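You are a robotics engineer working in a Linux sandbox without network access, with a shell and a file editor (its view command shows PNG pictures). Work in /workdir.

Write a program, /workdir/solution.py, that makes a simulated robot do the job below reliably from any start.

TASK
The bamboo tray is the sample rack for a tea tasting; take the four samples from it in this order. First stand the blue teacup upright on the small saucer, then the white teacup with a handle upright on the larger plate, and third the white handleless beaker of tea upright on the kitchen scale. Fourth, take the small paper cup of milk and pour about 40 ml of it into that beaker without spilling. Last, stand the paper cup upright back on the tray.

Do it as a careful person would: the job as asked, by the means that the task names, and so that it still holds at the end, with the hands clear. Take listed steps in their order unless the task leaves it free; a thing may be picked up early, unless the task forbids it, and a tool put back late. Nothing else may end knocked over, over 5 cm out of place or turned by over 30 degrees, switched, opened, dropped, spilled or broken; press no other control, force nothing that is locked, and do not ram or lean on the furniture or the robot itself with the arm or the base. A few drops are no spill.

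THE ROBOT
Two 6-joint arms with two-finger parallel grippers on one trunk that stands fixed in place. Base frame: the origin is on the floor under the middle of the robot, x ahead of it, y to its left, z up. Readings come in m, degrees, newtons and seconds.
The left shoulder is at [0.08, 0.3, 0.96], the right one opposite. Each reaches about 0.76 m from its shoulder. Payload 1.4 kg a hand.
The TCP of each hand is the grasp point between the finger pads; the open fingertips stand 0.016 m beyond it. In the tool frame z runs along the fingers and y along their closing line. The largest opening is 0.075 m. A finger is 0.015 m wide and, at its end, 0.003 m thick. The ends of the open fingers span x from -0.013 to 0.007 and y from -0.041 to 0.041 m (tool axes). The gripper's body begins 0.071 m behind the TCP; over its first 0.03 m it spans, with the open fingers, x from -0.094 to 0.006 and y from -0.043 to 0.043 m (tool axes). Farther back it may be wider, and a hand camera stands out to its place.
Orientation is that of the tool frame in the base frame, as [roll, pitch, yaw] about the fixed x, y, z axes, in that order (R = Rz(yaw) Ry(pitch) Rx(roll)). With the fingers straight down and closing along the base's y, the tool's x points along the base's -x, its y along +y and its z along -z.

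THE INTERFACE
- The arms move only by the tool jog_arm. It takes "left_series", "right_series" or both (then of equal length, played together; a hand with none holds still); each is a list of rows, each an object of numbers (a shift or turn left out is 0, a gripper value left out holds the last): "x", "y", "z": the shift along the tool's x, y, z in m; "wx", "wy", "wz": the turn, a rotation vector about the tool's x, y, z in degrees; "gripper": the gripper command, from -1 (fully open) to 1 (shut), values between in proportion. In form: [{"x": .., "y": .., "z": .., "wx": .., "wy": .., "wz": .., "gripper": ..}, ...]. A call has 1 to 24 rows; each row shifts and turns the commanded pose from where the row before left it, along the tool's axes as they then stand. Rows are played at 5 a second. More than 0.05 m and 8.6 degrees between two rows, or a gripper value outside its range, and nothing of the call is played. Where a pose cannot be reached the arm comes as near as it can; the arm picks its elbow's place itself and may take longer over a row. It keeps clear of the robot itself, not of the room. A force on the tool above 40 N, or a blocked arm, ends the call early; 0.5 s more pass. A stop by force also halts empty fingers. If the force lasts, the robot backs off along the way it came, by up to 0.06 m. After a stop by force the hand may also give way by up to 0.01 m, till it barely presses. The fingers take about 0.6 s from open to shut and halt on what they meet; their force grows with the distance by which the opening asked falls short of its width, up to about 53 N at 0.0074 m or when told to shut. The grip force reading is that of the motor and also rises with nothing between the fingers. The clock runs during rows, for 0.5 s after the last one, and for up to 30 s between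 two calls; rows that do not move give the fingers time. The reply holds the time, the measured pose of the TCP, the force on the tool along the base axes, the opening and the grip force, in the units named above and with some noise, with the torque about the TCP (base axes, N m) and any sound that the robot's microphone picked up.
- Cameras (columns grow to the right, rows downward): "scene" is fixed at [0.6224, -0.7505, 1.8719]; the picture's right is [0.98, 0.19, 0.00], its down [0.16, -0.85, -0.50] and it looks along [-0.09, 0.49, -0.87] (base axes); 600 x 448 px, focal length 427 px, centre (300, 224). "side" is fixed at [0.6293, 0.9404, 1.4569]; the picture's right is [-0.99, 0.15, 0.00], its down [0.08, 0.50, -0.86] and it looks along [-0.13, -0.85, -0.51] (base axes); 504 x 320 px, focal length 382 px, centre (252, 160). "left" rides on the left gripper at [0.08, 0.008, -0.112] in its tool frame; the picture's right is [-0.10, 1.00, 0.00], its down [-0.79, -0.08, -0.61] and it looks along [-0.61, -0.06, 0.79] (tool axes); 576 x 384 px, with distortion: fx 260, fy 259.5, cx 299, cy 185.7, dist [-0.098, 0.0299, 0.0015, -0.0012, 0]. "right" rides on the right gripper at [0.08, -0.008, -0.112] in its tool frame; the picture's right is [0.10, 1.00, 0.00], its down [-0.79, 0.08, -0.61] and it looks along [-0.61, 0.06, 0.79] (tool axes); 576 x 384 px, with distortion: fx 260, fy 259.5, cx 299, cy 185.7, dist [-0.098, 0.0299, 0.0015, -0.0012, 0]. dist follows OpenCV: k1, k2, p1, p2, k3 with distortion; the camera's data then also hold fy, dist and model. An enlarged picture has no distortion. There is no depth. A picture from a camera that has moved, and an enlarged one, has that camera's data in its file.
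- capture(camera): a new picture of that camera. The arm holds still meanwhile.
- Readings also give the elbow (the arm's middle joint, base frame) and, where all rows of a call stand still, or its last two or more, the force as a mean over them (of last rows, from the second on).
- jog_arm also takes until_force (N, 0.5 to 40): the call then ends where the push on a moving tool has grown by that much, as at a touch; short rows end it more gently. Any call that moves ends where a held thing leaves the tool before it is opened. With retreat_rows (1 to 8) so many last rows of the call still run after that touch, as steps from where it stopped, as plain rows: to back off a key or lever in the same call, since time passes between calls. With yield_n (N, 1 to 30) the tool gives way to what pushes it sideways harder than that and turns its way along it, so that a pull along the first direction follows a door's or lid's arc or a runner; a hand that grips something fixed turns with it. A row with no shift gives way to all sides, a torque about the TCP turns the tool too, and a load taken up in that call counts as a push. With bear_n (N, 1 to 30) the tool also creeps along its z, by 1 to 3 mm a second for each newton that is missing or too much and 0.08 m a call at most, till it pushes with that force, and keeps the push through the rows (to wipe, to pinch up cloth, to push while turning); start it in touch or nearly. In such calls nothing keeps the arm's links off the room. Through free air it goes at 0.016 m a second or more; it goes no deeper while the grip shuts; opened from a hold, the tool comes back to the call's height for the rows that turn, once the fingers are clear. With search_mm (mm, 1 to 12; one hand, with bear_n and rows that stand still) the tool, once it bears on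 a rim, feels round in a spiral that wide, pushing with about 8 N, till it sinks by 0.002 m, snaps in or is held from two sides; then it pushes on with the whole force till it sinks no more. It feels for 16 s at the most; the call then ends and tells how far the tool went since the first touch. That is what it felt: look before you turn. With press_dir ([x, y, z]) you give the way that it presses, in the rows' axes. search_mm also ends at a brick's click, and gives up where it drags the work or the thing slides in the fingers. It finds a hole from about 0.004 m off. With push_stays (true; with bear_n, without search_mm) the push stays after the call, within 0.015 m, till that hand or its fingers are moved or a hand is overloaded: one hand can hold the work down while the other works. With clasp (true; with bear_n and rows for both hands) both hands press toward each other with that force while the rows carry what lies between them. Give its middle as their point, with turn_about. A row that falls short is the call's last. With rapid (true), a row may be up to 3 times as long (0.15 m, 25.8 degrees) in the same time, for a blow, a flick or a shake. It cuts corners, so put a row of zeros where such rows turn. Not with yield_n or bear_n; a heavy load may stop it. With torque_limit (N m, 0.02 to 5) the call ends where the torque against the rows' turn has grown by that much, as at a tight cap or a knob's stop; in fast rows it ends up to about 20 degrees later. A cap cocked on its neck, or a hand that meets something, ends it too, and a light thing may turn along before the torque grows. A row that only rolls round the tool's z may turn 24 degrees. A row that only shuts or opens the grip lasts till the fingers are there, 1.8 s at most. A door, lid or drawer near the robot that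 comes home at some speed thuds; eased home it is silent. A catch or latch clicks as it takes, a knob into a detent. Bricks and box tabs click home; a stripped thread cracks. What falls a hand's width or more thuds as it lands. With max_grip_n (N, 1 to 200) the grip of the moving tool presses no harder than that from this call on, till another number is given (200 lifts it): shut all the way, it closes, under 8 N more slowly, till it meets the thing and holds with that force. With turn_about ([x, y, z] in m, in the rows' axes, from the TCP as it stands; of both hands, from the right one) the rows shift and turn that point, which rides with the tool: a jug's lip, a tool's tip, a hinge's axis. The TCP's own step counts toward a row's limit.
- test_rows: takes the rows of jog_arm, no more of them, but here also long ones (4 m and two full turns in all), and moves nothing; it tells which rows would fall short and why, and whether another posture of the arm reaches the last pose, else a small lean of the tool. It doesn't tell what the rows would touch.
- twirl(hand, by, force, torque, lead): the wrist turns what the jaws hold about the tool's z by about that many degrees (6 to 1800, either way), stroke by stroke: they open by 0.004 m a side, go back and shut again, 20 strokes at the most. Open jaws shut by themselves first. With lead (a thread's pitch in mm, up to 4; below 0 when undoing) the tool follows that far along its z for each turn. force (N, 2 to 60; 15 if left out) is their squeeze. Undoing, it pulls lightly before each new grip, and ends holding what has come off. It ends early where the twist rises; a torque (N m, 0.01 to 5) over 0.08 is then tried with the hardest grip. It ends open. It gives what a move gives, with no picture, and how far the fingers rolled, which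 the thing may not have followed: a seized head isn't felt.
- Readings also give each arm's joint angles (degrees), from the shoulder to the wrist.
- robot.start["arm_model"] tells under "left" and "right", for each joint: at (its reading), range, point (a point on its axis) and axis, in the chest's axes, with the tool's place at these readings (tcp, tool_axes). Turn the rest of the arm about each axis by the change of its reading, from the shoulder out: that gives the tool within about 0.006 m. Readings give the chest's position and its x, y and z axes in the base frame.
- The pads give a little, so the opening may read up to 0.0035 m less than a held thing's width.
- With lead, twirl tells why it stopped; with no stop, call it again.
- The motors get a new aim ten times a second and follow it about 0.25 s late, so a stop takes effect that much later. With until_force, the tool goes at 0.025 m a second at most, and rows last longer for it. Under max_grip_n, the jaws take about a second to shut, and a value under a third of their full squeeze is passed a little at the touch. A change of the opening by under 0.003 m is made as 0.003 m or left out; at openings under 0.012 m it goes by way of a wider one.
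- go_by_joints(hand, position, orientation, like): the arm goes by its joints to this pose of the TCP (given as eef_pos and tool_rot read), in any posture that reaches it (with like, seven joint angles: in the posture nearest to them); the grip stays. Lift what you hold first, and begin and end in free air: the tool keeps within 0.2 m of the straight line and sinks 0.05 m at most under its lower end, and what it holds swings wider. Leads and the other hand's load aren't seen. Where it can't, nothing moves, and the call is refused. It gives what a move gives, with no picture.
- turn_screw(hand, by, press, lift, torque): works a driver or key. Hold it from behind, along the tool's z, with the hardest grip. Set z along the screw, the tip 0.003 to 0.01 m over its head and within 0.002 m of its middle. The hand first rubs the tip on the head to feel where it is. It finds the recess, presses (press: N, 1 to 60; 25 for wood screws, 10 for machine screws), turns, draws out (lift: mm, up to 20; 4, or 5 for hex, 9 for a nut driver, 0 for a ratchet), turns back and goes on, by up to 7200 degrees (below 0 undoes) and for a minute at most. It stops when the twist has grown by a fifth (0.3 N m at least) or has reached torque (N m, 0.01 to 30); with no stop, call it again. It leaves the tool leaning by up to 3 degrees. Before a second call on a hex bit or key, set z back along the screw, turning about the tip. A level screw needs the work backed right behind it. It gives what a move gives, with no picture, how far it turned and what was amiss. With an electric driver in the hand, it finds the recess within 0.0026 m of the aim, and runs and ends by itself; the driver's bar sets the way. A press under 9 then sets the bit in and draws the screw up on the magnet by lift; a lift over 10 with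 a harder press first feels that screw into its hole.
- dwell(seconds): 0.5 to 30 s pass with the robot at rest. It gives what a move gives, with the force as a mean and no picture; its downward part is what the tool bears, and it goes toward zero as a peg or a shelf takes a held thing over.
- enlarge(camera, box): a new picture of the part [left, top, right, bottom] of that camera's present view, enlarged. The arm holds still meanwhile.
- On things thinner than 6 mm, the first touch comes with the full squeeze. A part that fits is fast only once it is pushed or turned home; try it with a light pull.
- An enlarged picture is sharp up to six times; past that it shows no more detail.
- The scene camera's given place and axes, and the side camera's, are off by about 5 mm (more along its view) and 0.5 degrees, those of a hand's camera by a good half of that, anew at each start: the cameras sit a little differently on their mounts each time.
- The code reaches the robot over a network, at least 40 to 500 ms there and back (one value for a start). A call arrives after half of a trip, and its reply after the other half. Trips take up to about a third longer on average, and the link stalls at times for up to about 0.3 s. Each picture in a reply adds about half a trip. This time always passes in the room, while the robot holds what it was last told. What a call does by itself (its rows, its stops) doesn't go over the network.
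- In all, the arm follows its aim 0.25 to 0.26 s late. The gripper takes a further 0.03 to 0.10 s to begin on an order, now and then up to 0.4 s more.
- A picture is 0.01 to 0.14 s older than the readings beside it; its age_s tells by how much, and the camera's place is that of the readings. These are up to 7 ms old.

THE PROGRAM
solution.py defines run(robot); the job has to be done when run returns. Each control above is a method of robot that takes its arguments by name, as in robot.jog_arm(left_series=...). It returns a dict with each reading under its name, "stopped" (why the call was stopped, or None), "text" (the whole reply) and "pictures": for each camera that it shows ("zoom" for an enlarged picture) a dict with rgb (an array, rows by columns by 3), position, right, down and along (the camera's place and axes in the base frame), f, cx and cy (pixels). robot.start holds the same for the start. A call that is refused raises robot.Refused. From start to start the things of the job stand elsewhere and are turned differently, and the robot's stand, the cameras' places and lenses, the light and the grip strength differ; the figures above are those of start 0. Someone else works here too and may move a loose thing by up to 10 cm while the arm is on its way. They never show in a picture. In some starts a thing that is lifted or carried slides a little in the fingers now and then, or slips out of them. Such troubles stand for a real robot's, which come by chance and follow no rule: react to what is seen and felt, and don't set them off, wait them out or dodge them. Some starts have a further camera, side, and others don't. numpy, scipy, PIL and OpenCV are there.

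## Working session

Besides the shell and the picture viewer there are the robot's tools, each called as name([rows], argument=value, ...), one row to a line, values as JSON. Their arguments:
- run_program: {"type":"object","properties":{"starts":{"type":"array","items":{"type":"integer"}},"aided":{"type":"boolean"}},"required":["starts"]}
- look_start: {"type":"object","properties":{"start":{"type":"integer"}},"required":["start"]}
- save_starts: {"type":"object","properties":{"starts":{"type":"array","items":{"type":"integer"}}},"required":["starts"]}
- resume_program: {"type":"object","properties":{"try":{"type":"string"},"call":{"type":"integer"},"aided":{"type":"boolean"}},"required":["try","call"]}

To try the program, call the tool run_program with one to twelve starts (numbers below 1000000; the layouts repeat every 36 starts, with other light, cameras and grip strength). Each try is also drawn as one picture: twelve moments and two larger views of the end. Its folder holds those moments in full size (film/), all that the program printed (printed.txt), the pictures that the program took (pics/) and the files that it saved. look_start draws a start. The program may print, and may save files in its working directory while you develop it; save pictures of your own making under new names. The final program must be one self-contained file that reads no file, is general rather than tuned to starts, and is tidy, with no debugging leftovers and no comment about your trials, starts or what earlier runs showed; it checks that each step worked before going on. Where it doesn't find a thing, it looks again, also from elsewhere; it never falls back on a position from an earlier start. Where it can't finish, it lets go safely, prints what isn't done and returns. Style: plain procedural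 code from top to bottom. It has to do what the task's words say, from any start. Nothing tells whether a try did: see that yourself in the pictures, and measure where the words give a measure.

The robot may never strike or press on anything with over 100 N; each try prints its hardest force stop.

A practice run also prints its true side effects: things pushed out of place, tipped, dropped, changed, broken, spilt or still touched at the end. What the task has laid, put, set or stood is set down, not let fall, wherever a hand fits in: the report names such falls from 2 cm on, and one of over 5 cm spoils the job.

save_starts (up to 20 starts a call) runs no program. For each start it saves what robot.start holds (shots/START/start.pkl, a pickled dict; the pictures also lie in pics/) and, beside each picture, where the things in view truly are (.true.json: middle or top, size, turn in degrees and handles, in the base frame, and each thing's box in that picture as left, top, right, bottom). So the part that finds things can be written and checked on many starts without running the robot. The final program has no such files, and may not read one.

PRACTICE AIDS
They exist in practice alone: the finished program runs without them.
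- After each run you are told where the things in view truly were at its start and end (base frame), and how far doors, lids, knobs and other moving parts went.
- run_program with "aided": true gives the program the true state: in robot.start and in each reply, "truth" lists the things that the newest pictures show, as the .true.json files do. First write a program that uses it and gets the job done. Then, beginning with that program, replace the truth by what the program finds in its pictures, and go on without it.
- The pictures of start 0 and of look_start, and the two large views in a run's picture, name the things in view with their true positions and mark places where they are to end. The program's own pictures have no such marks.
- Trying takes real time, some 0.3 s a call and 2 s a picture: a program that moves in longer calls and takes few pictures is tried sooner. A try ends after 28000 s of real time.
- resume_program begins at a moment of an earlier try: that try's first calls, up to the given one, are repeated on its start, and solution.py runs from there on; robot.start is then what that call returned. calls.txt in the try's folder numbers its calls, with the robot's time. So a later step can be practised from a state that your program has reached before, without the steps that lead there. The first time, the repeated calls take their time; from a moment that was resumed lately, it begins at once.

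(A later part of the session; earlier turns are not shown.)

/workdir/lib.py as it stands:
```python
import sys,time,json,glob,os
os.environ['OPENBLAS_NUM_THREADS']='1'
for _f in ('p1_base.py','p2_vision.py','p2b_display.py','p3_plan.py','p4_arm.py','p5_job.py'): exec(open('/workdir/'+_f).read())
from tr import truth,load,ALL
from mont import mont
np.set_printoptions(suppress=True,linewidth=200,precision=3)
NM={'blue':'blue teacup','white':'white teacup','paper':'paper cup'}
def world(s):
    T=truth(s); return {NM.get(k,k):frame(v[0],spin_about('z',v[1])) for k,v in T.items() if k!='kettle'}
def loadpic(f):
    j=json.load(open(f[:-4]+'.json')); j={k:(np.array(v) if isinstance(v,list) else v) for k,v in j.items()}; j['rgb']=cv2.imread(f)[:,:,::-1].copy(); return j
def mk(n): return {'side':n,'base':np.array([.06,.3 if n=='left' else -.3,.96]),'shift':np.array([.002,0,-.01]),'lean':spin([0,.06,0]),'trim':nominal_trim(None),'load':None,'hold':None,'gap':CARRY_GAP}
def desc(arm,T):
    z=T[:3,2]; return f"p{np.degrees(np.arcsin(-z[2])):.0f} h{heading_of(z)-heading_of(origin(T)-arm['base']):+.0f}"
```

run_program(starts=[20,21,22,23,24,25,26,27,28,29], aided=false)

```text
start 20: the program ran to its end; ended at 601 s after 492 calls; force stops 0; side effects: none; picture: runs/029_start20/film.png
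truly, at the start (base frame, m): teacup middle [0.45, 0.028, 0.947], turned -90.0 degrees; saucer middle [0.398, -0.275, 0.918], turned -70.0 degrees; teacup middle [0.6, 0.028, 0.947], turned -90.0 degrees; side plate middle [0.637, -0.266, 0.92], turned 2.0 degrees; china beaker middle [0.6, 0.21, 0.955], turned 90.0 degrees; kitchen scale middle [0.684, 0.467, 0.919], turned -17.0 degrees; small paper cup middle [0.45, 0.21, 0.965], turned 90.0 degrees; bamboo tray middle [0.53, 0.12, 0.918], turned 90.0 degrees; kettle switch middle [0.551, -0.667, 0.948], turned to 0.0 degrees (shut 0.0, open 14.0); top supply unit drawer middle [0.575, -0.58, 0.779], slid to 0.0 (shut 0.0, open 0.475); kettle lid middle [0.649, -0.615, 1.125], turned to -0.0 degrees (shut 0.0, open 82.0); kettle middle [0.648, -0.643, 1.024], turned -90.0 degrees
truly, at the end (base frame, m): teacup middle [0.396, -0.285, 0.945], turned -107.0 degrees; saucer middle [0.398, -0.275, 0.918], turned -70.0 degrees; teacup middle [0.625, -0.265, 0.947], turned -130.0 degrees; side plate middle [0.637, -0.266, 0.92], turned 2.0 degrees; china beaker middle [0.661, 0.476, 0.967], turned 137.0 degrees; kitchen scale middle [0.684, 0.467, 0.919], turned -17.0 degrees; small paper cup middle [0.534, 0.117, 0.965], turned 88.0 degrees; bamboo tray middle [0.53, 0.12, 0.918], turned 90.0 degrees; kettle switch middle [0.551, -0.667, 0.948], turned to 0.0 degrees (shut 0.0, open 14.0); kettle lid middle [0.649, -0.615, 1.125], turned to -0.0 degrees (shut 0.0, open 82.0); kettle middle [0.648, -0.643, 1.024], turned -90.0 degrees
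truly, parts that move: kettle switch turns from 0 (shut) to 14 (open) degrees: 0 at the start, 0 to 0 on the way, 0 at the end; top supply unit drawer slides from 0 (shut) to 475 (open) mm: 0 at the start, 0 to 0 on the way, 0 at the end; kettle lid turns from 0 (shut) to 82 (open) degrees: -0 at the start, -0 to -0 on the way, -0 at the end; kitchen scale tare button slides from 0 (shut) to 2 (open) mm: -0 at the start, -0 to -0 on the way, -0 at the end
Interrupted: the paper cup has slid in the fingers.
The scale gained 43 g of milk.

start 21: the program ran to its end; ended at 539 s after 442 calls; force stops 0; side effects: none; picture: runs/029_start21/film.png
truly, at the start (base frame, m): teacup middle [0.5, -0.072, 0.947], turned -90.0 degrees; saucer middle [0.499, -0.385, 0.918], turned 122.0 degrees; teacup middle [0.65, -0.072, 0.947], turned -90.0 degrees; side plate middle [0.731, -0.349, 0.92], turned 61.0 degrees; china beaker middle [0.65, 0.11, 0.955], turned 90.0 degrees; kitchen scale middle [0.574, 0.426, 0.919], turned -25.0 degrees; small paper cup middle [0.5, 0.11, 0.965], turned 90.0 degrees; bamboo tray middle [0.58, 0.02, 0.918], turned 90.0 degrees; kitchen scale tare button middle [0.587, 0.325, 0.929], slid to -0.0 (shut 0.0, open 0.002); left crockery cupboard door middle [0.427, 0.304, 0.51], turned to 0.0 degrees (shut 0.0, open 108.0); right crockery cupboard door middle [0.427, -0.144, 0.51], turned to 0.0 degrees (shut 0.0, open 108.0)
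truly, at the end (base frame, m): teacup middle [0.491, -0.392, 0.945], turned -114.0 degrees; saucer middle [0.499, -0.385, 0.918], turned 122.0 degrees; teacup middle [0.716, -0.366, 0.947], turned -105.0 degrees; side plate middle [0.731, -0.349, 0.92], turned 61.0 degrees; china beaker middle [0.614, 0.437, 0.967], turned 122.0 degrees; kitchen scale middle [0.574, 0.426, 0.919], turned -25.0 degrees; small paper cup middle [0.585, 0.017, 0.965], turned 78.0 degrees; bamboo tray middle [0.58, 0.02, 0.918], turned 90.0 degrees; kitchen scale tare button middle [0.587, 0.325, 0.929], slid to -0.0 (shut 0.0, open 0.002)
truly, parts that move: kitchen scale tare button slides from 0 (shut) to 2 (open) mm: -0 at the start, -0 to -0 on the way, -0 at the end; left crockery cupboard door turns from 0 (shut) to 108 (open) degrees: 0 at the start, 0 to 0 on the way, 0 at the end; right crockery cupboard door turns from 0 (shut) to 108 (open) degrees: 0 at the start, 0 to 0 on the way, 0 at the end; kettle switch turns from 0 (shut) to 14 (open) degrees: 0 at the start, 0 to 0 on the way, 0 at the end; kettle lid turns from 0 (shut) to 82 (open) degrees: -0 at the start, -0 to -0 on the way, -0 at the end
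The scale gained 39 g of milk.

start 22: the program ran to its end; ended at 681 s after 468 calls; force stops 0; side effects: none; picture: runs/029_start22/film.png
truly, at the start (base frame, m): teacup middle [0.45, 0.028, 0.947], turned -90.0 degrees; saucer middle [0.407, -0.282, 0.918], turned -28.0 degrees; teacup middle [0.6, 0.028, 0.947], turned -90.0 degrees; side plate middle [0.702, -0.217, 0.92], turned 164.0 degrees; china beaker middle [0.6, 0.21, 0.955], turned 90.0 degrees; kitchen scale middle [0.431, 0.483, 0.919], turned -26.0 degrees; small paper cup middle [0.45, 0.21, 0.965], turned 90.0 degrees; bamboo tray middle [0.53, 0.12, 0.918], turned 90.0 degrees; kitchen scale tare button middle [0.443, 0.382, 0.929], slid to -0.0 (shut 0.0, open 0.002); top supply unit drawer middle [0.575, -0.58, 0.779], slid to 0.0 (shut 0.0, open 0.475)
truly, at the end (base frame, m): teacup middle [0.406, -0.291, 0.945], turned -114.0 degrees; saucer middle [0.407, -0.282, 0.918], turned -28.0 degrees; teacup middle [0.7, -0.221, 0.947], turned -93.0 degrees; side plate middle [0.702, -0.217, 0.92], turned 164.0 degrees; china beaker middle [0.451, 0.504, 0.967], turned 137.0 degrees; kitchen scale middle [0.431, 0.483, 0.919], turned -26.0 degrees; small paper cup middle [0.536, 0.126, 0.965], turned 76.0 degrees; bamboo tray middle [0.53, 0.12, 0.918], turned 90.0 degrees; kitchen scale tare button middle [0.443, 0.382, 0.929], slid to -0.0 (shut 0.0, open 0.002); kettle switch middle [0.551, -0.667, 0.948], turned to 0.0 degrees (shut 0.0, open 14.0); kettle lid middle [0.649, -0.615, 1.125], turned to -0.0 degrees (shut 0.0, open 82.0); kettle middle [0.648, -0.643, 1.024], turned -90.0 degrees; kettle base middle [0.648, -0.612, 0.921], turned -90.0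 degrees
truly, parts that move: kitchen scale tare button slides from 0 (shut) to 2 (open) mm: -0 at the start, -0 to -0 on the way, -0 at the end; top supply unit drawer slides from 0 (shut) to 475 (open) mm: 0 at the start, 0 to 0 on the way, 0 at the end; kettle lid turns from 0 (shut) to 82 (open) degrees: -0 at the start, -0 to -0 on the way, -0 at the end; kettle switch turns from 0 (shut) to 14 (open) degrees: 0 at the start, 0 to 0 on the way, 0 at the end
The scale gained 37 g of milk.

start 23: the program ran to its end; ended at 566 s after 469 calls; force stops 0; side effects: none; picture: runs/029_start23/film.png
truly, at the start (base frame, m): teacup middle [0.5, -0.022, 0.947], turned -90.0 degrees; saucer middle [0.444, -0.286, 0.918], turned -69.0 degrees; teacup middle [0.65, -0.022, 0.947], turned -90.0 degrees; side plate middle [0.699, -0.292, 0.92], turned -111.0 degrees; china beaker middle [0.65, 0.16, 0.955], turned 90.0 degrees; kitchen scale middle [0.663, 0.437, 0.919], turned 18.0 degrees; small paper cup middle [0.5, 0.16, 0.965], turned 90.0 degrees; bamboo tray middle [0.58, 0.07, 0.918], turned 90.0 degrees; left crockery cupboard door middle [0.427, 0.354, 0.51], turned to 0.0 degrees (shut 0.0, open 108.0); kitchen scale tare button middle [0.742, 0.372, 0.929], slid to -0.0 (shut 0.0, open 0.002); right crockery cupboard door middle [0.427, -0.094, 0.51], turned to 0.0 degrees (shut 0.0, open 108.0)
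truly, at the end (base frame, m): teacup middle [0.44, -0.299, 0.945], turned -107.0 degrees; saucer middle [0.444, -0.286, 0.918], turned -69.0 degrees; teacup middle [0.694, -0.3, 0.947], turned -124.0 degrees; side plate middle [0.699, -0.292, 0.92], turned -111.0 degrees; china beaker middle [0.647, 0.448, 0.967], turned 131.0 degrees; kitchen scale middle [0.663, 0.437, 0.919], turned 18.0 degrees; small paper cup middle [0.593, 0.065, 0.965], turned 89.0 degrees; bamboo tray middle [0.58, 0.07, 0.918], turned 90.0 degrees; kettle switch middle [0.601, -0.717, 0.948], turned to 0.0 degrees (shut 0.0, open 14.0)
truly, parts that move: left crockery cupboard door turns from 0 (shut) to 108 (open) degrees: 0 at the start, 0 to 0 on the way, 0 at the end; kitchen scale tare button slides from 0 (shut) to 2 (open) mm: -0 at the start, -0 to -0 on the way, -0 at the end; right crockery cupboard door turns from 0 (shut) to 108 (open) degrees: 0 at the start, 0 to 0 on the way, 0 at the end; kettle lid turns from 0 (shut) to 82 (open) degrees: -0 at the start, -0 to -0 on the way, -0 at the end; kettle switch turns from 0 (shut) to 14 (open) degrees: 0 at the start, 0 to 0 on the way, 0 at the end
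The scale gained 40 g of milk.

start 24: the program ran to its end; ended at 606 s after 393 calls; force stops 0; side effects: none; picture: runs/029_start24/film.png
truly, at the start (base frame, m): teacup middle [0.5, -0.122, 0.947], turned -90.0 degrees; saucer middle [0.487, -0.356, 0.918], turned -101.0 degrees; teacup middle [0.65, -0.122, 0.947], turned -90.0 degrees; side plate middle [0.71, -0.393, 0.92], turned -123.0 degrees; china beaker middle [0.65, 0.06, 0.955], turned 90.0 degrees; kitchen scale middle [0.574, 0.33, 0.919], turned -118.0 degrees; small paper cup middle [0.5, 0.06, 0.965], turned 90.0 degrees; bamboo tray middle [0.58, -0.03, 0.918], turned 90.0 degrees; kitchen scale tare button middle [0.472, 0.322, 0.929], slid to -0.0 (shut 0.0, open 0.002); left crockery cupboard door middle [0.427, 0.254, 0.51], turned to 0.0 degrees (shut 0.0, open 108.0); right crockery cupboard door middle [0.427, -0.194, 0.51], turned to 0.0 degrees (shut 0.0, open 108.0)
truly, at the end (base frame, m): teacup middle [0.482, -0.364, 0.945], turned -112.0 degrees; saucer middle [0.487, -0.356, 0.918], turned -101.0 degrees; teacup middle [0.71, -0.4, 0.947], turned -85.0 degrees; side plate middle [0.71, -0.393, 0.92], turned -123.0 degrees; china beaker middle [0.591, 0.32, 0.967], turned 111.0 degrees; kitchen scale middle [0.574, 0.33, 0.919], turned -118.0 degrees; small paper cup middle [0.557, 0.0, 0.965], turned 89.0 degrees; bamboo tray middle [0.58, -0.03, 0.918], turned 90.0 degrees; kitchen scale tare button middle [0.472, 0.322, 0.929], slid to -0.0 (shut 0.0, open 0.002)
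truly, parts that move: kitchen scale tare button slides from 0 (shut) to 2 (open) mm: -0 at the start, -0 to -0 on the way, -0 at the end; left crockery cupboard door turns from 0 (shut) to 108 (open) degrees: 0 at the start, 0 to 0 on the way, 0 at the end; right crockery cupboard door turns from 0 (shut) to 108 (open) degrees: 0 at the start, 0 to 0 on the way, 0 at the end; kettle lid turns from 0 (shut) to 82 (open) degrees: -0 at the start, -0 to -0 on the way, -0 at the end
The scale gained 45 g of milk.

start 25: the program ran to its end; ended at 854 s after 616 calls; force stops 0; side effects: none; picture: runs/029_start25/film.png
truly, at the start (base frame, m): teacup middle [0.5, 0.028, 0.947], turned -90.0 degrees; saucer middle [0.458, -0.301, 0.918], turned 104.0 degrees; teacup middle [0.65, 0.028, 0.947], turned -90.0 degrees; side plate middle [0.704, -0.305, 0.92], turned 177.0 degrees; china beaker middle [0.65, 0.21, 0.955], turned 90.0 degrees; kitchen scale middle [0.576, 0.538, 0.919], turned -12.0 degrees; small paper cup middle [0.5, 0.21, 0.965], turned 90.0 degrees; bamboo tray middle [0.58, 0.12, 0.918], turned 90.0 degrees; kitchen scale tare button middle [0.612, 0.443, 0.929], slid to -0.0 (shut 0.0, open 0.002); left crockery cupboard door middle [0.427, 0.404, 0.51], turned to 0.0 degrees (shut 0.0, open 108.0); top supply unit drawer middle [0.625, -0.58, 0.779], slid to 0.0 (shut 0.0, open 0.475)
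truly, at the end (base frame, m): teacup middle [0.458, -0.312, 0.945], turned -106.0 degrees; saucer middle [0.458, -0.301, 0.918], turned 104.0 degrees; teacup middle [0.704, -0.307, 0.947], turned -135.0 degrees; side plate middle [0.704, -0.305, 0.92], turned 177.0 degrees; china beaker middle [0.58, 0.575, 0.967], turned 130.0 degrees; kitchen scale middle [0.576, 0.538, 0.919], turned -12.0 degrees; small paper cup middle [0.586, 0.132, 0.965], turned 85.0 degrees; bamboo tray middle [0.58, 0.12, 0.918], turned 90.0 degrees; kitchen scale tare button middle [0.612, 0.443, 0.929], slid to -0.0 (shut 0.0, open 0.002); kettle switch middle [0.601, -0.667, 0.948], turned to 0.0 degrees (shut 0.0, open 14.0); kettle lid middle [0.699, -0.615, 1.125], turned to -0.0 degrees (shut 0.0, open 82.0)
truly, parts that move: kitchen scale tare button slides from 0 (shut) to 2 (open) mm: -0 at the start, -0 to -0 on the way, -0 at the end; left crockery cupboard door turns from 0 (shut) to 108 (open) degrees: 0 at the start, 0 to 0 on the way, 0 at the end; top supply unit drawer slides from 0 (shut) to 475 (open) mm: 0 at the start, 0 to 0 on the way, 0 at the end; kettle switch turns from 0 (shut) to 14 (open) degrees: 0 at the start, 0 to 0 on the way, 0 at the end; kettle lid turns from 0 (shut) to 82 (open) degrees: -0 at the start, -0 to -0 on the way, -0 at the end
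The scale gained 40 g of milk.

start 26: the program ran to its end; ended at 632 s after 429 calls; force stops 0; side effects: none; picture: runs/029_start26/film.png
truly, at the start (base frame, m): teacup middle [0.45, 0.028, 0.947], turned -90.0 degrees; saucer middle [0.421, -0.277, 0.918], turned 122.0 degrees; teacup middle [0.6, 0.028, 0.947], turned -90.0 degrees; side plate middle [0.726, -0.277, 0.92], turned -28.0 degrees; china beaker middle [0.6, 0.21, 0.955], turned 90.0 degrees; kitchen scale middle [0.647, 0.455, 0.919], turned 171.0 degrees; small paper cup middle [0.45, 0.21, 0.965], turned 90.0 degrees; bamboo tray middle [0.53, 0.12, 0.918], turned 90.0 degrees; kettle switch middle [0.551, -0.667, 0.948], turned to 0.0 degrees (shut 0.0, open 14.0); kitchen scale tare button middle [0.606, 0.548, 0.929], slid to -0.0 (shut 0.0, open 0.002); top supply unit drawer middle [0.575, -0.58, 0.779], slid to 0.0 (shut 0.0, open 0.475); kettle middle [0.648, -0.643, 1.024], turned -90.0 degrees; kettle lid middle [0.649, -0.615, 1.125], turned to -0.0 degrees (shut 0.0, open 82.0); kettle base middle [0.648, -0.612, 0.921], turned -90.0 degrees
truly, at the end (base frame, m): teacup middle [0.42, -0.29, 0.945], turned -110.0 degrees; saucer middle [0.421, -0.277, 0.918], turned 122.0 degrees; teacup middle [0.721, -0.286, 0.947], turned -108.0 degrees; side plate middle [0.726, -0.277, 0.92], turned -28.0 degrees; china beaker middle [0.633, 0.439, 0.967], turned 122.0 degrees; kitchen scale middle [0.647, 0.455, 0.919], turned 171.0 degrees; small paper cup middle [0.543, 0.112, 0.965], turned 81.0 degrees; bamboo tray middle [0.53, 0.12, 0.918], turned 90.0 degrees; kitchen scale tare button middle [0.606, 0.548, 0.929], slid to -0.0 (shut 0.0,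 open 0.002); kettle switch middle [0.551, -0.667, 0.948], turned to 0.0 degrees (shut 0.0, open 14.0); kettle lid middle [0.649, -0.615, 1.125], turned to -0.0 degrees (shut 0.0, open 82.0); kettle middle [0.648, -0.643, 1.024], turned -90.0 degrees; kettle base middle [0.648, -0.612, 0.921], turned -90.0 degrees
truly, parts that move: kettle switch turns from 0 (shut) to 14 (open) degrees: 0 at the start, 0 to 0 on the way, 0 at the end; kitchen scale tare button slides from 0 (shut) to 2 (open) mm: -0 at the start, -0 to -0 on the way, -0 at the end; top supply unit drawer slides from 0 (shut) to 475 (open) mm: 0 at the start, 0 to 0 on the way, 0 at the end; kettle lid turns from 0 (shut) to 82 (open) degrees: -0 at the start, -0 to -0 on the way, -0 at the end
The scale gained 42 g of milk.

start 27: the program ran to its end; ended at 523 s after 456 calls; force stops 0; side effects: none; picture: runs/029_start27/film.png
truly, at the start (base frame, m): teacup middle [0.5, -0.022, 0.947], turned -90.0 degrees; saucer middle [0.483, -0.245, 0.918], turned -74.0 degrees; teacup middle [0.65, -0.022, 0.947], turned -90.0 degrees; side plate middle [0.803, -0.32, 0.92], turned -155.0 degrees; china beaker middle [0.65, 0.16, 0.955], turned 90.0 degrees; kitchen scale middle [0.703, 0.452, 0.919], turned 143.0 degrees; small paper cup middle [0.5, 0.16, 0.965], turned 90.0 degrees; bamboo tray middle [0.58, 0.07, 0.918], turned 90.0 degrees; left crockery cupboard door middle [0.427, 0.354, 0.51], turned to 0.0 degrees (shut 0.0, open 108.0); right crockery cupboard door middle [0.427, -0.094, 0.51], turned to 0.0 degrees (shut 0.0, open 108.0)
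truly, at the end (base frame, m): teacup middle [0.482, -0.256, 0.945], turned -98.0 degrees; saucer middle [0.483, -0.245, 0.918], turned -74.0 degrees; teacup middle [0.765, -0.328, 0.947], turned -114.0 degrees; side plate middle [0.803, -0.32, 0.92], turned -155.0 degrees; china beaker middle [0.666, 0.433, 0.967], turned 120.0 degrees; kitchen scale middle [0.703, 0.452, 0.919], turned 144.0 degrees; small paper cup middle [0.581, 0.069, 0.965], turned 87.0 degrees; bamboo tray middle [0.58, 0.07, 0.918], turned 90.0 degrees; kettle switch middle [0.601, -0.717, 0.948], turned to 0.0 degrees (shut 0.0, open 14.0)
truly, parts that move: left crockery cupboard door turns from 0 (shut) to 108 (open) degrees: 0 at the start, 0 to 0 on the way, 0 at the end; right crockery cupboard door turns from 0 (shut) to 108 (open) degrees: 0 at the start, 0 to 0 on the way, 0 at the end; kettle switch turns from 0 (shut) to 14 (open) degrees: 0 at the start, 0 to 0 on the way, 0 at the end; kettle lid turns from 0 (shut) to 82 (open) degrees: -0 at the start, -0 to -0 on the way, -0 at the end; kitchen scale tare button slides from 0 (shut) to 2 (open) mm: -0 at the start, -0 to -0 on the way, -0 at the end
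The scale gained 41 g of milk.

start 28: the program ran to its end; ended at 696 s after 454 calls; force stops 0; side effects: none; picture: runs/029_start28/film.png
truly, at the start (base frame, m): teacup middle [0.45, -0.072, 0.947], turned -90.0 degrees; saucer middle [0.387, -0.271, 0.918], turned 98.0 degrees; teacup middle [0.6, -0.072, 0.947], turned -90.0 degrees; side plate middle [0.687, -0.323, 0.92], turned -160.0 degrees; china beaker middle [0.6, 0.11, 0.955], turned 90.0 degrees; kitchen scale middle [0.528, 0.422, 0.919], turned -45.0 degrees; small paper cup middle [0.45, 0.11, 0.965], turned 90.0 degrees; bamboo tray middle [0.53, 0.02, 0.918], turned 90.0 degrees; kitchen scale tare button middle [0.506, 0.322, 0.929], slid to -0.0 (shut 0.0, open 0.002); kettle switch middle [0.551, -0.767, 0.948], turned to 0.0 degrees (shut 0.0, open 14.0)
truly, at the end (base frame, m): teacup middle [0.387, -0.286, 0.945], turned -100.0 degrees; saucer middle [0.387, -0.271, 0.918], turned 98.0 degrees; teacup middle [0.687, -0.341, 0.947], turned -104.0 degrees; side plate middle [0.687, -0.323, 0.92], turned -160.0 degrees; china beaker middle [0.538, 0.442, 0.967], turned 128.0 degrees; kitchen scale middle [0.528, 0.422, 0.919], turned -45.0 degrees; small paper cup middle [0.538, -0.004, 0.965], turned 76.0 degrees; bamboo tray middle [0.53, 0.02, 0.918], turned 90.0 degrees; kitchen scale tare button middle [0.506, 0.322, 0.929], slid to -0.0 (shut 0.0, open 0.002); kettle switch middle [0.551, -0.767, 0.948], turned to 0.0 degrees (shut 0.0, open 14.0); kettle lid middle [0.649, -0.715, 1.125], turned to -0.0 degrees (shut 0.0, open 82.0)
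truly, parts that move: kitchen scale tare button slides from 0 (shut) to 2 (open) mm: -0 at the start, -0 to -0 on the way, -0 at the end; kettle switch turns from 0 (shut) to 14 (open) degrees: 0 at the start, 0 to 0 on the way, 0 at the end; kettle lid turns from 0 (shut) to 82 (open) degrees: -0 at the start, -0 to -0 on the way, -0 at the end
The scale gained 43 g of milk.

start 29: the program ran to its end; ended at 596 s after 557 calls; force stops 0; side effects: none; picture: runs/029_start29/film.png
truly, at the start (base frame, m): teacup middle [0.5, -0.022, 0.947], turned -90.0 degrees; saucer middle [0.512, -0.341, 0.918], turned -19.0 degrees; teacup middle [0.65, -0.022, 0.947], turned -90.0 degrees; side plate middle [0.755, -0.282, 0.92], turned -79.0 degrees; china beaker middle [0.65, 0.16, 0.955], turned 90.0 degrees; kitchen scale middle [0.504, 0.402, 0.919], turned 18.0 degrees; small paper cup middle [0.5, 0.16, 0.965], turned 90.0 degrees; bamboo tray middle [0.58, 0.07, 0.918], turned 90.0 degrees; kitchen scale tare button middle [0.582, 0.337, 0.929], slid to -0.0 (shut 0.0, open 0.002); left crockery cupboard door middle [0.427, 0.354, 0.51], turned to 0.0 degrees (shut 0.0, open 108.0); right crockery cupboard door middle [0.427, -0.094, 0.51], turned to 0.0 degrees (shut 0.0, open 108.0)
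truly, at the end (base frame, m): teacup middle [0.505, -0.352, 0.945], turned -109.0 degrees; saucer middle [0.512, -0.341, 0.918], turned -19.0 degrees; teacup middle [0.736, -0.28, 0.947], turned -101.0 degrees; side plate middle [0.755, -0.282, 0.92], turned -79.0 degrees; china beaker middle [0.511, 0.426, 0.967], turned 128.0 degrees; kitchen scale middle [0.504, 0.402, 0.919], turned 18.0 degrees; small paper cup middle [0.592, 0.078, 0.965], turned 75.0 degrees; bamboo tray middle [0.58, 0.07, 0.918], turned 90.0 degrees; kitchen scale tare button middle [0.582, 0.337, 0.929], slid to -0.0 (shut 0.0, open 0.002)
truly, parts that move: kitchen scale tare button slides from 0 (shut) to 2 (open) mm: -0 at the start, -0 to -0 on the way, -0 at the end; left crockery cupboard door turns from 0 (shut) to 108 (open) degrees: 0 at the start, 0 to 0 on the way, 0 at the end; right crockery cupboard door turns from 0 (shut) to 108 (open) degrees: 0 at the start, 0 to 0 on the way, 0 at the end; kettle lid turns from 0 (shut) to 82 (open) degrees: -0 at the start, -0 to -0 on the way, -0 at the end
The scale gained 47 g of milk.
```

```bash
cd /workdir && md5sum solution.py && ls runs | tail -12 && ls runs/029_start29 runs/029_start29/film
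```

```text
6270e16f8151f6406d162ea4452f2c48  solution.py
028_start83
028_start85
029_start20
029_start21
029_start22
029_start23
029_start24
029_start25
029_start26
029_start27
029_start28
029_start29
runs/029_start29:
calls.txt
film
film.png
pics
printed.txt
solution.py

runs/029_start29/film:
00_0s.png
01_113s.png
02_208s.png
03_311s.png
04_350s.png
05_419s.png
06_446s.png
07_494s.png
08_515s.png
09_559s.png
10_569s.png
11_596s.png
```

View /workdir/runs/029_start29/film.png

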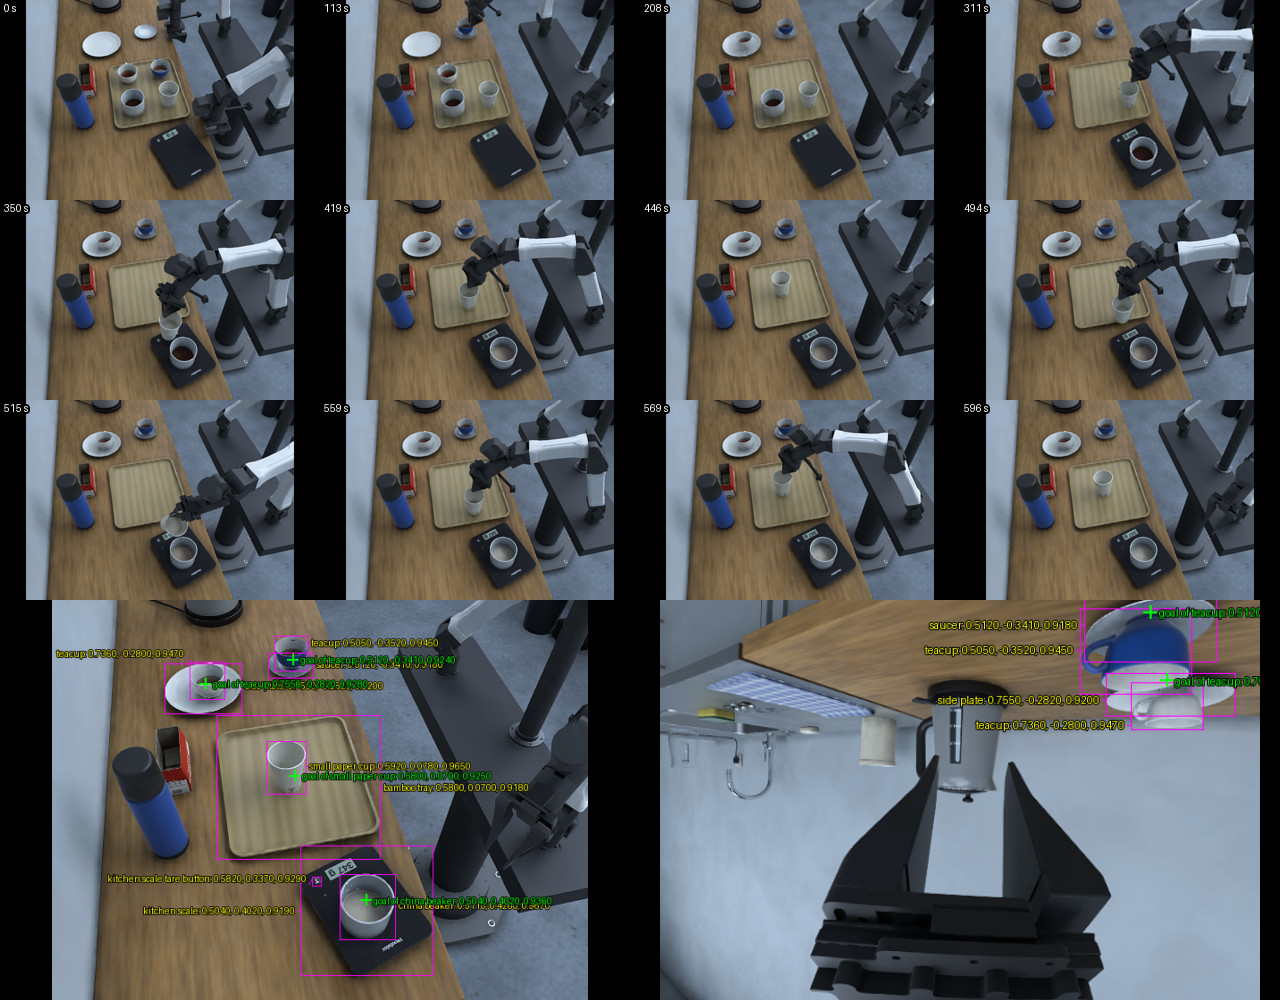

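```bash
cd /workdir; cat pours.py; cat tocr.py; head -5 runs/029_start29/calls.txt | cut -c1-300; ls runs/029_start29/pics | grep zoom | grep png | wc -l; ls runs/029_start29/pics | tail -5
```

```text
import glob,re,sys
for d in sorted(sum([glob.glob(f'runs/{a}_*') for a in sys.argv[1:]],[])):
    o=[];last=None
    try: L=open(d+'/log.txt').read().splitlines()
    except: continue
    for l in L:
        m=re.search(r'tip ([\d.]+) (?:tw\d+ )?is ([\d.]+)',l)
        if m and float(m[1])>36.01: o.append(f'| {float(m[1]):.0f}/{float(m[2]):.0f}')
        if m and float(m[1])==0: o.append('v')
        m=re.search(r'glance (\w+) (\w+)',l)
        if m and m[2]!='None': o.append(m[2])
    print(d[5:],*o)
from lib import *
import re,collections
from multiprocessing import Pool
def one(d):
    s=int(d.split('start')[1]); T=world(s%36)['scale']; log=open(d+'/log.txt').read()
    f=sorted(glob.glob(d+'/pics/*zoom.png'),key=lambda f:int(os.path.basename(f).split('_')[0])); g=re.findall(r'glance (\w+) (\w+)',log)
    f=[x for x in f if np.linalg.norm(np.cross(apply(T,DISPLAY).mean(0)-loadpic(x)['position'],unit(rays(loadpic(x),[[250,170]])[0])))<.13][-len(g):] if g else []
    if len(f)!=len(g): return d,'mismatch',len(f),len(g)
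    C=collections.Counter(); t0=time.time()
    for x,(cam,v) in zip(f,g):
        r=str(read_display(loadpic(x),T)); C[cam+' same' if r==v and v!='None' else f'{cam} {v}->{r}']+=1
    return d[5:],dict(C),round((time.time()-t0)/max(len(f),1),2)
for r in Pool(2).map(one,sorted(sum([glob.glob(f'runs/{a}_*') for a in sys.argv[1:]],[]))): print(*r)
1 1.6 s jog_arm
2 2.7 s jog_arm
3 6.7 s jog_arm
4 6.7 s capture
5 8.3 s jog_arm
27
577_zoom.png
579_zoom.json
579_zoom.png
581_zoom.json
581_zoom.png
```

```bash
cd /workdir && cat lib.py | head -60; cat dbg.py | head -150
```

```text
import sys,time,json,glob,os
os.environ['OPENBLAS_NUM_THREADS']='1'
for _f in ('p1_base.py','p2_vision.py','p2b_display.py','p3_plan.py','p4_arm.py','p5_job.py'): exec(open('/workdir/'+_f).read())
from tr import truth,load,ALL
from mont import mont
np.set_printoptions(suppress=True,linewidth=200,precision=3)
NM={'blue':'blue teacup','white':'white teacup','paper':'paper cup'}
def world(s):
    T=truth(s); return {NM.get(k,k):frame(v[0],spin_about('z',v[1])) for k,v in T.items() if k!='kettle'}
def loadpic(f):
    j=json.load(open(f[:-4]+'.json')); j={k:(np.array(v) if isinstance(v,list) else v) for k,v in j.items()}; j['rgb']=cv2.imread(f)[:,:,::-1].copy(); return j
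def mk(n): return {'side':n,'base':np.array([.06,.3 if n=='left' else -.3,.96]),'shift':np.array([.002,0,-.01]),'lean':spin([0,.06,0]),'trim':nominal_trim(None),'load':None,'hold':None,'gap':CARRY_GAP}
def desc(arm,T):
    z=T[:3,2]; return f"p{np.degrees(np.arcsin(-z[2])):.0f} h{heading_of(z)-heading_of(origin(T)-arm['base']):+.0f}"

# ================= debugging =================
import sys, time as _time, pickle as _pickle
np.set_printoptions(suppress=True, linewidth=200)
DBG={'n':0,'truth':{},'robot':None,'tag':''}
def _truth(reply):
    cups=[]
    for t in reply.get('truth',[]):
        if 'foot_top_z' not in t: continue
        c=np.array(t['centre'][:2]+[t['foot_top_z'][0]]); k=t['name']
        if k=='teacup':
            a=np.radians(t['yaw']); c[:2]-=.013*np.array([np.cos(a),np.sin(a)]); cups.append((c,t['tilt'],t['yaw'])); continue
        k={'side plate':'plate','china beaker':'beaker','kitchen scale':'scale','small paper cup':'paper cup','bamboo tray':'tray'}.get(k,k)
        old=DBG['truth'].get(k)
        DBG['truth'][k]=(c,t['tilt'],t['yaw'],np.array(t['centre']))
        if old is not None and k in THINGS and k!=DBG.get('held') and np.linalg.norm(old[0]-c)>.008: _say('  TRUTH MOVED',k,_mm(c-old[0]))
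    if len(cups)==2:
        for k,c in zip(('blue teacup','white teacup'),cups):
            old=DBG['truth'].get(k); DBG['truth'][k]=c
            if old is not None and k!=DBG.get('held') and np.linalg.norm(old[0]-c[0])>.008: _say('  TRUTH MOVED',k,_mm(c[0]-old[0]))
class _Robot:
    def __init__(s,r): s.r=r; s.start=dict(r.start,pictures={k:v for k,v in r.start['pictures'].items() if k!='side' or not DBG.get('noside')}); s.Refused=r.Refused; s.n=0; s.t=0; _truth(r.start)
    def __getattr__(s,k):
        f=getattr(s.r,k)
        def g(**kw):
            s.n+=1; r=f(**kw); s.t=r.get('t',s.t); _truth(r)
            if r.get('stopped') or r.get('heard'): _say('  !!',k,str(r.get('stopped'))[:70],r.get('heard'))
            return r
        return g
def _log(*a):
    with open('log.txt','a') as f: print(f"[{DBG['robot'].n} {DBG['robot'].t:.0f}s]",*a,file=f)
def _say(*a): _log(*a); print(f"[{DBG['robot'].n}]",*a)
def overlay(pic,items,tag=''):
    im=cv2.resize(pic['rgb'][:,:,::-1],None,fx=1.5,fy=1.5,interpolation=cv2.INTER_CUBIC)
    if 'clear' in pic:
        m=cv2.resize(pic['clear'].astype(np.uint8),im.shape[1::-1],interpolation=cv2.INTER_NEAREST)
        im[cv2.morphologyEx(m,cv2.MORPH_GRADIENT,np.ones((2,2),np.uint8))>0]=(0,200,0)
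    for name,T in items:
        px,_=drawn(pic,T,*outline(name,eye_of(pic,T)))
        if 'teacup' in name: px=np.vstack([px,project(pic,apply(T,HANDLE))])
        for u in (px+.5)*1.5-.5:
            if abs(u).max()<5000: cv2.circle(im,tuple((u*16).astype(int)),18,(0,0,255),-1,cv2.LINE_AA,4)
    if 'dist' in pic: im=im[::-1,::-1].copy()
    DBG['n']+=1
    cv2.putText(im,f"{DBG['n']} {tag}",(5,25),0,.8,(0,255,255),2)
    cv2.imwrite(f"ov{DBG['n']:03d}.jpg",im)
def _mm(v): return (np.asarray(v)*1000).round().astype(int)
def _wrap(name,after=None,before=None):
    f=globals()[name]
    def g(*a,**k):
        if before: before(*a,**k)
        r=f(*a,**k)
        if after: after(r,*a,**k)
        return r
    globals()[name]=g
def _refine(r,pic,name,*a): DBG['fit']=r; DBG.setdefault('fits',[]).append(r)
_wrap('refine',_refine)
def _sight(r,pic,name,T,*a):
    merit,r=r[0],(r[1] if r[0] else None)
    F,q,seen=max(DBG['fits'][-5:],key=lambda f:f[1]+9*(f[0] is r)); DBG['fits']=[]; overlay(pic,[(name,F)],f'{name} q{q:.2f} s{seen:.2f}')
    _log(f'  sight ov{DBG["n"]}',name,'d',_mm(origin(F)-origin(T)),'tilt',np.degrees(np.cross(UP,F[:3,2]))[:2].round(1),f'q{q:.2f} s{seen:.2f} m{merit:.2f}','' if r is not None else 'REJECTED')
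    if 1:
        _pickle.dump(({k:v for k,v in pic.items() if k!='features'},name,T,a,r,DBG['truth'].get(name)),open(f'sight{DBG["n"]:03d}.pkl','wb'))
    if r is None: print('rejected',name,DBG['n'])
_wrap('sight',_sight)
_wrap('align',lambda r,robot,arm,*a:_log('  shift',_mm(arm['shift']),'lean',np.degrees(turn_of(arm['lean'])).round(1)))
_wrap('calibrate_mount',lambda r,robot,arm:_log('mount',_mm(arm['mount'])))
def _rec(r,pic,things,names,*a):
    if r: print('lost',r,DBG['n']+1)
    overlay(pic,list(things.items()),'survey')
    _log(f'survey ov{DBG["n"]} lost',r,*[f"{k[:5]}{_mm(origin(T)-DBG['truth'][k][0])[:2]}" if k in DBG['truth'] else f"{k[:5]}{_mm(origin(T))[:2]}" for k,T in things.items()])
_wrap('recognise',_rec)
def _hand(r,pic,things,name): overlay(pic,[(name,r)],'handle'); _log(f'handle ov{DBG["n"]}',round(heading_of(r[:3,0])),DBG['truth'].get(name,[0,0,0])[2])
_wrap('turned_to_handle',_hand)
def _inplace(r,pic,things,name):
    if r is not True:
        overlay(pic,[(name,DBG['fit'][0])],'in place'); (_say if r is False else _log)(f'  in_place ov{DBG["n"]}',name,r,'q%.2f s%.2f'%DBG['fit'][1:],_mm(origin(DBG['fit'][0])-origin(things[name])))
_wrap('in_place',_inplace)
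def _move(r,robot,arm,T,*a):
    if arm['load'] and sys._getframe(2).f_code.co_name=='step_to': _log('   step',_mm(origin(T@arm['hold'])),'miss',_mm(origin(pose(arm))-origin(T)),f'w{width(arm)*1000:.1f}')
_wrap('move',_move)
def _play(r,robot,arm,c):
    if arm['load']: DBG.setdefault('z',[]).append(int((pose(arm)@arm['hold'])[2,3]*1000))
_wrap('play',_play)
_wrap('carry',lambda *a:_log('  z',*DBG.pop('z',[])),lambda *a:DBG.pop('z',0))
def _state(arm):
    lag=origin(read_pose(arm))-origin(arm['command']); z=pose(arm)[:3,2]
    s=f"{arm['side'][0]} room {joint_room(arm,arm['command'])*1000:.0f} p{_mm(origin(pose(arm)))} pitch {np.degrees(np.arcsin(-z[2])):.0f} lag{_mm(lag)} r{np.degrees(turn_of(axes(read_pose(arm))@axes(arm['command']).T)).round(1)} w{width(arm)*1000:.1f}"
    if arm['load']:
        c=pose(arm)@arm['hold']; s+=f" cup{_mm(origin(c))} tilt {tilt_of(c):.1f}"
        if arm['load'] in DBG['truth']: t=DBG['truth'][arm['load']]; s+=f" true{_mm(t[0])} {t[1]}"
    return s
_wrap('check_hold',lambda r,robot,arm:_log(' hold',_state(arm)))
_wrap('lower',lambda r,robot,arm,tool:_log(' lowered miss',_mm(origin(pose(arm))-origin(tool)),_state(arm)))
_wrap('grip',lambda r,robot,arm,o,*a:_log(' shut',_state(arm)) if o==0 else 0)
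_wrap('pick',before=lambda robot,arms,things,name,*a:_log('PICK',name))
_wrap('grip',lambda r,robot,arm,o,*a:DBG.update(held=DBG.get('target')) if o==0 else 0)
_wrap('pick',before=lambda robot,arms,things,name,*a:DBG.update(target=name,held=None))
_wrap('glance',lambda r,robot,arm,scale,camera:_log('  glance',camera,r))
def _tip(r,robot,arm,beaker,way,tilt,*a):
    c=pose(arm)@arm['hold']; a=c[:3,2]; d=unit(a*(a@UP)-UP) if tilt>5 else 0*a; lip=origin(c)+.0965*a+.039*d; s=''
    if 'paper cup' in DBG['truth']: s=f"true lip{_mm(lip+DBG['truth']['paper cup'][3]-origin(c)-.048*a-DBG['truth']['beaker'][0]-.0775*UP)} {DBG['truth']['paper cup'][1]}"
    _log(f' tip {tilt:.1f} tw{way[1]:.0f} is {tilt_of(c):.1f} w{width(arm)*1000:.1f} room {joint_room(arm,arm["command"])*1000:.0f} lip{_mm(lip-origin(beaker)-.0775*UP)}',s)
_wrap('tip',_tip)
_wrap('weigh',lambda r,robot,arm,scale,milk,*a:_log('  weigh',r,{k:(round(float(v),1) if k=='tilt' else v) for k,v in milk.items()}))
_wrap('plan_lookouts',lambda r,*a:_log('LOOKOUTS',len(r)))
def _wake(r,robot,arm):
    if DBG.get('empty'): grip(robot,arm,0,25); _say('EMPTY',width(arm)); grip(robot,arm,0); _say('EMPTY',width(arm)); grip(robot,arm,.04)
_wrap('wake',_wake)
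_wrap('put',before=lambda robot,arms,arm,things,goal:_log('PUT',goal))
_wrap('put_back',before=lambda *a:_say('PUT BACK'))
_run=run
def run(robot):
    DBG['robot']=_Robot(robot); t0=_time.time()
    try: _run(DBG['robot'])
    finally:
        T=DBG['truth']; _say('END real',round(_time.time()-t0),*[f"{a[:5]}{_mm(T[a][0]-T[b][0])} t{T[a][1]}" for a,b in JOB if a in T and b in T])
```

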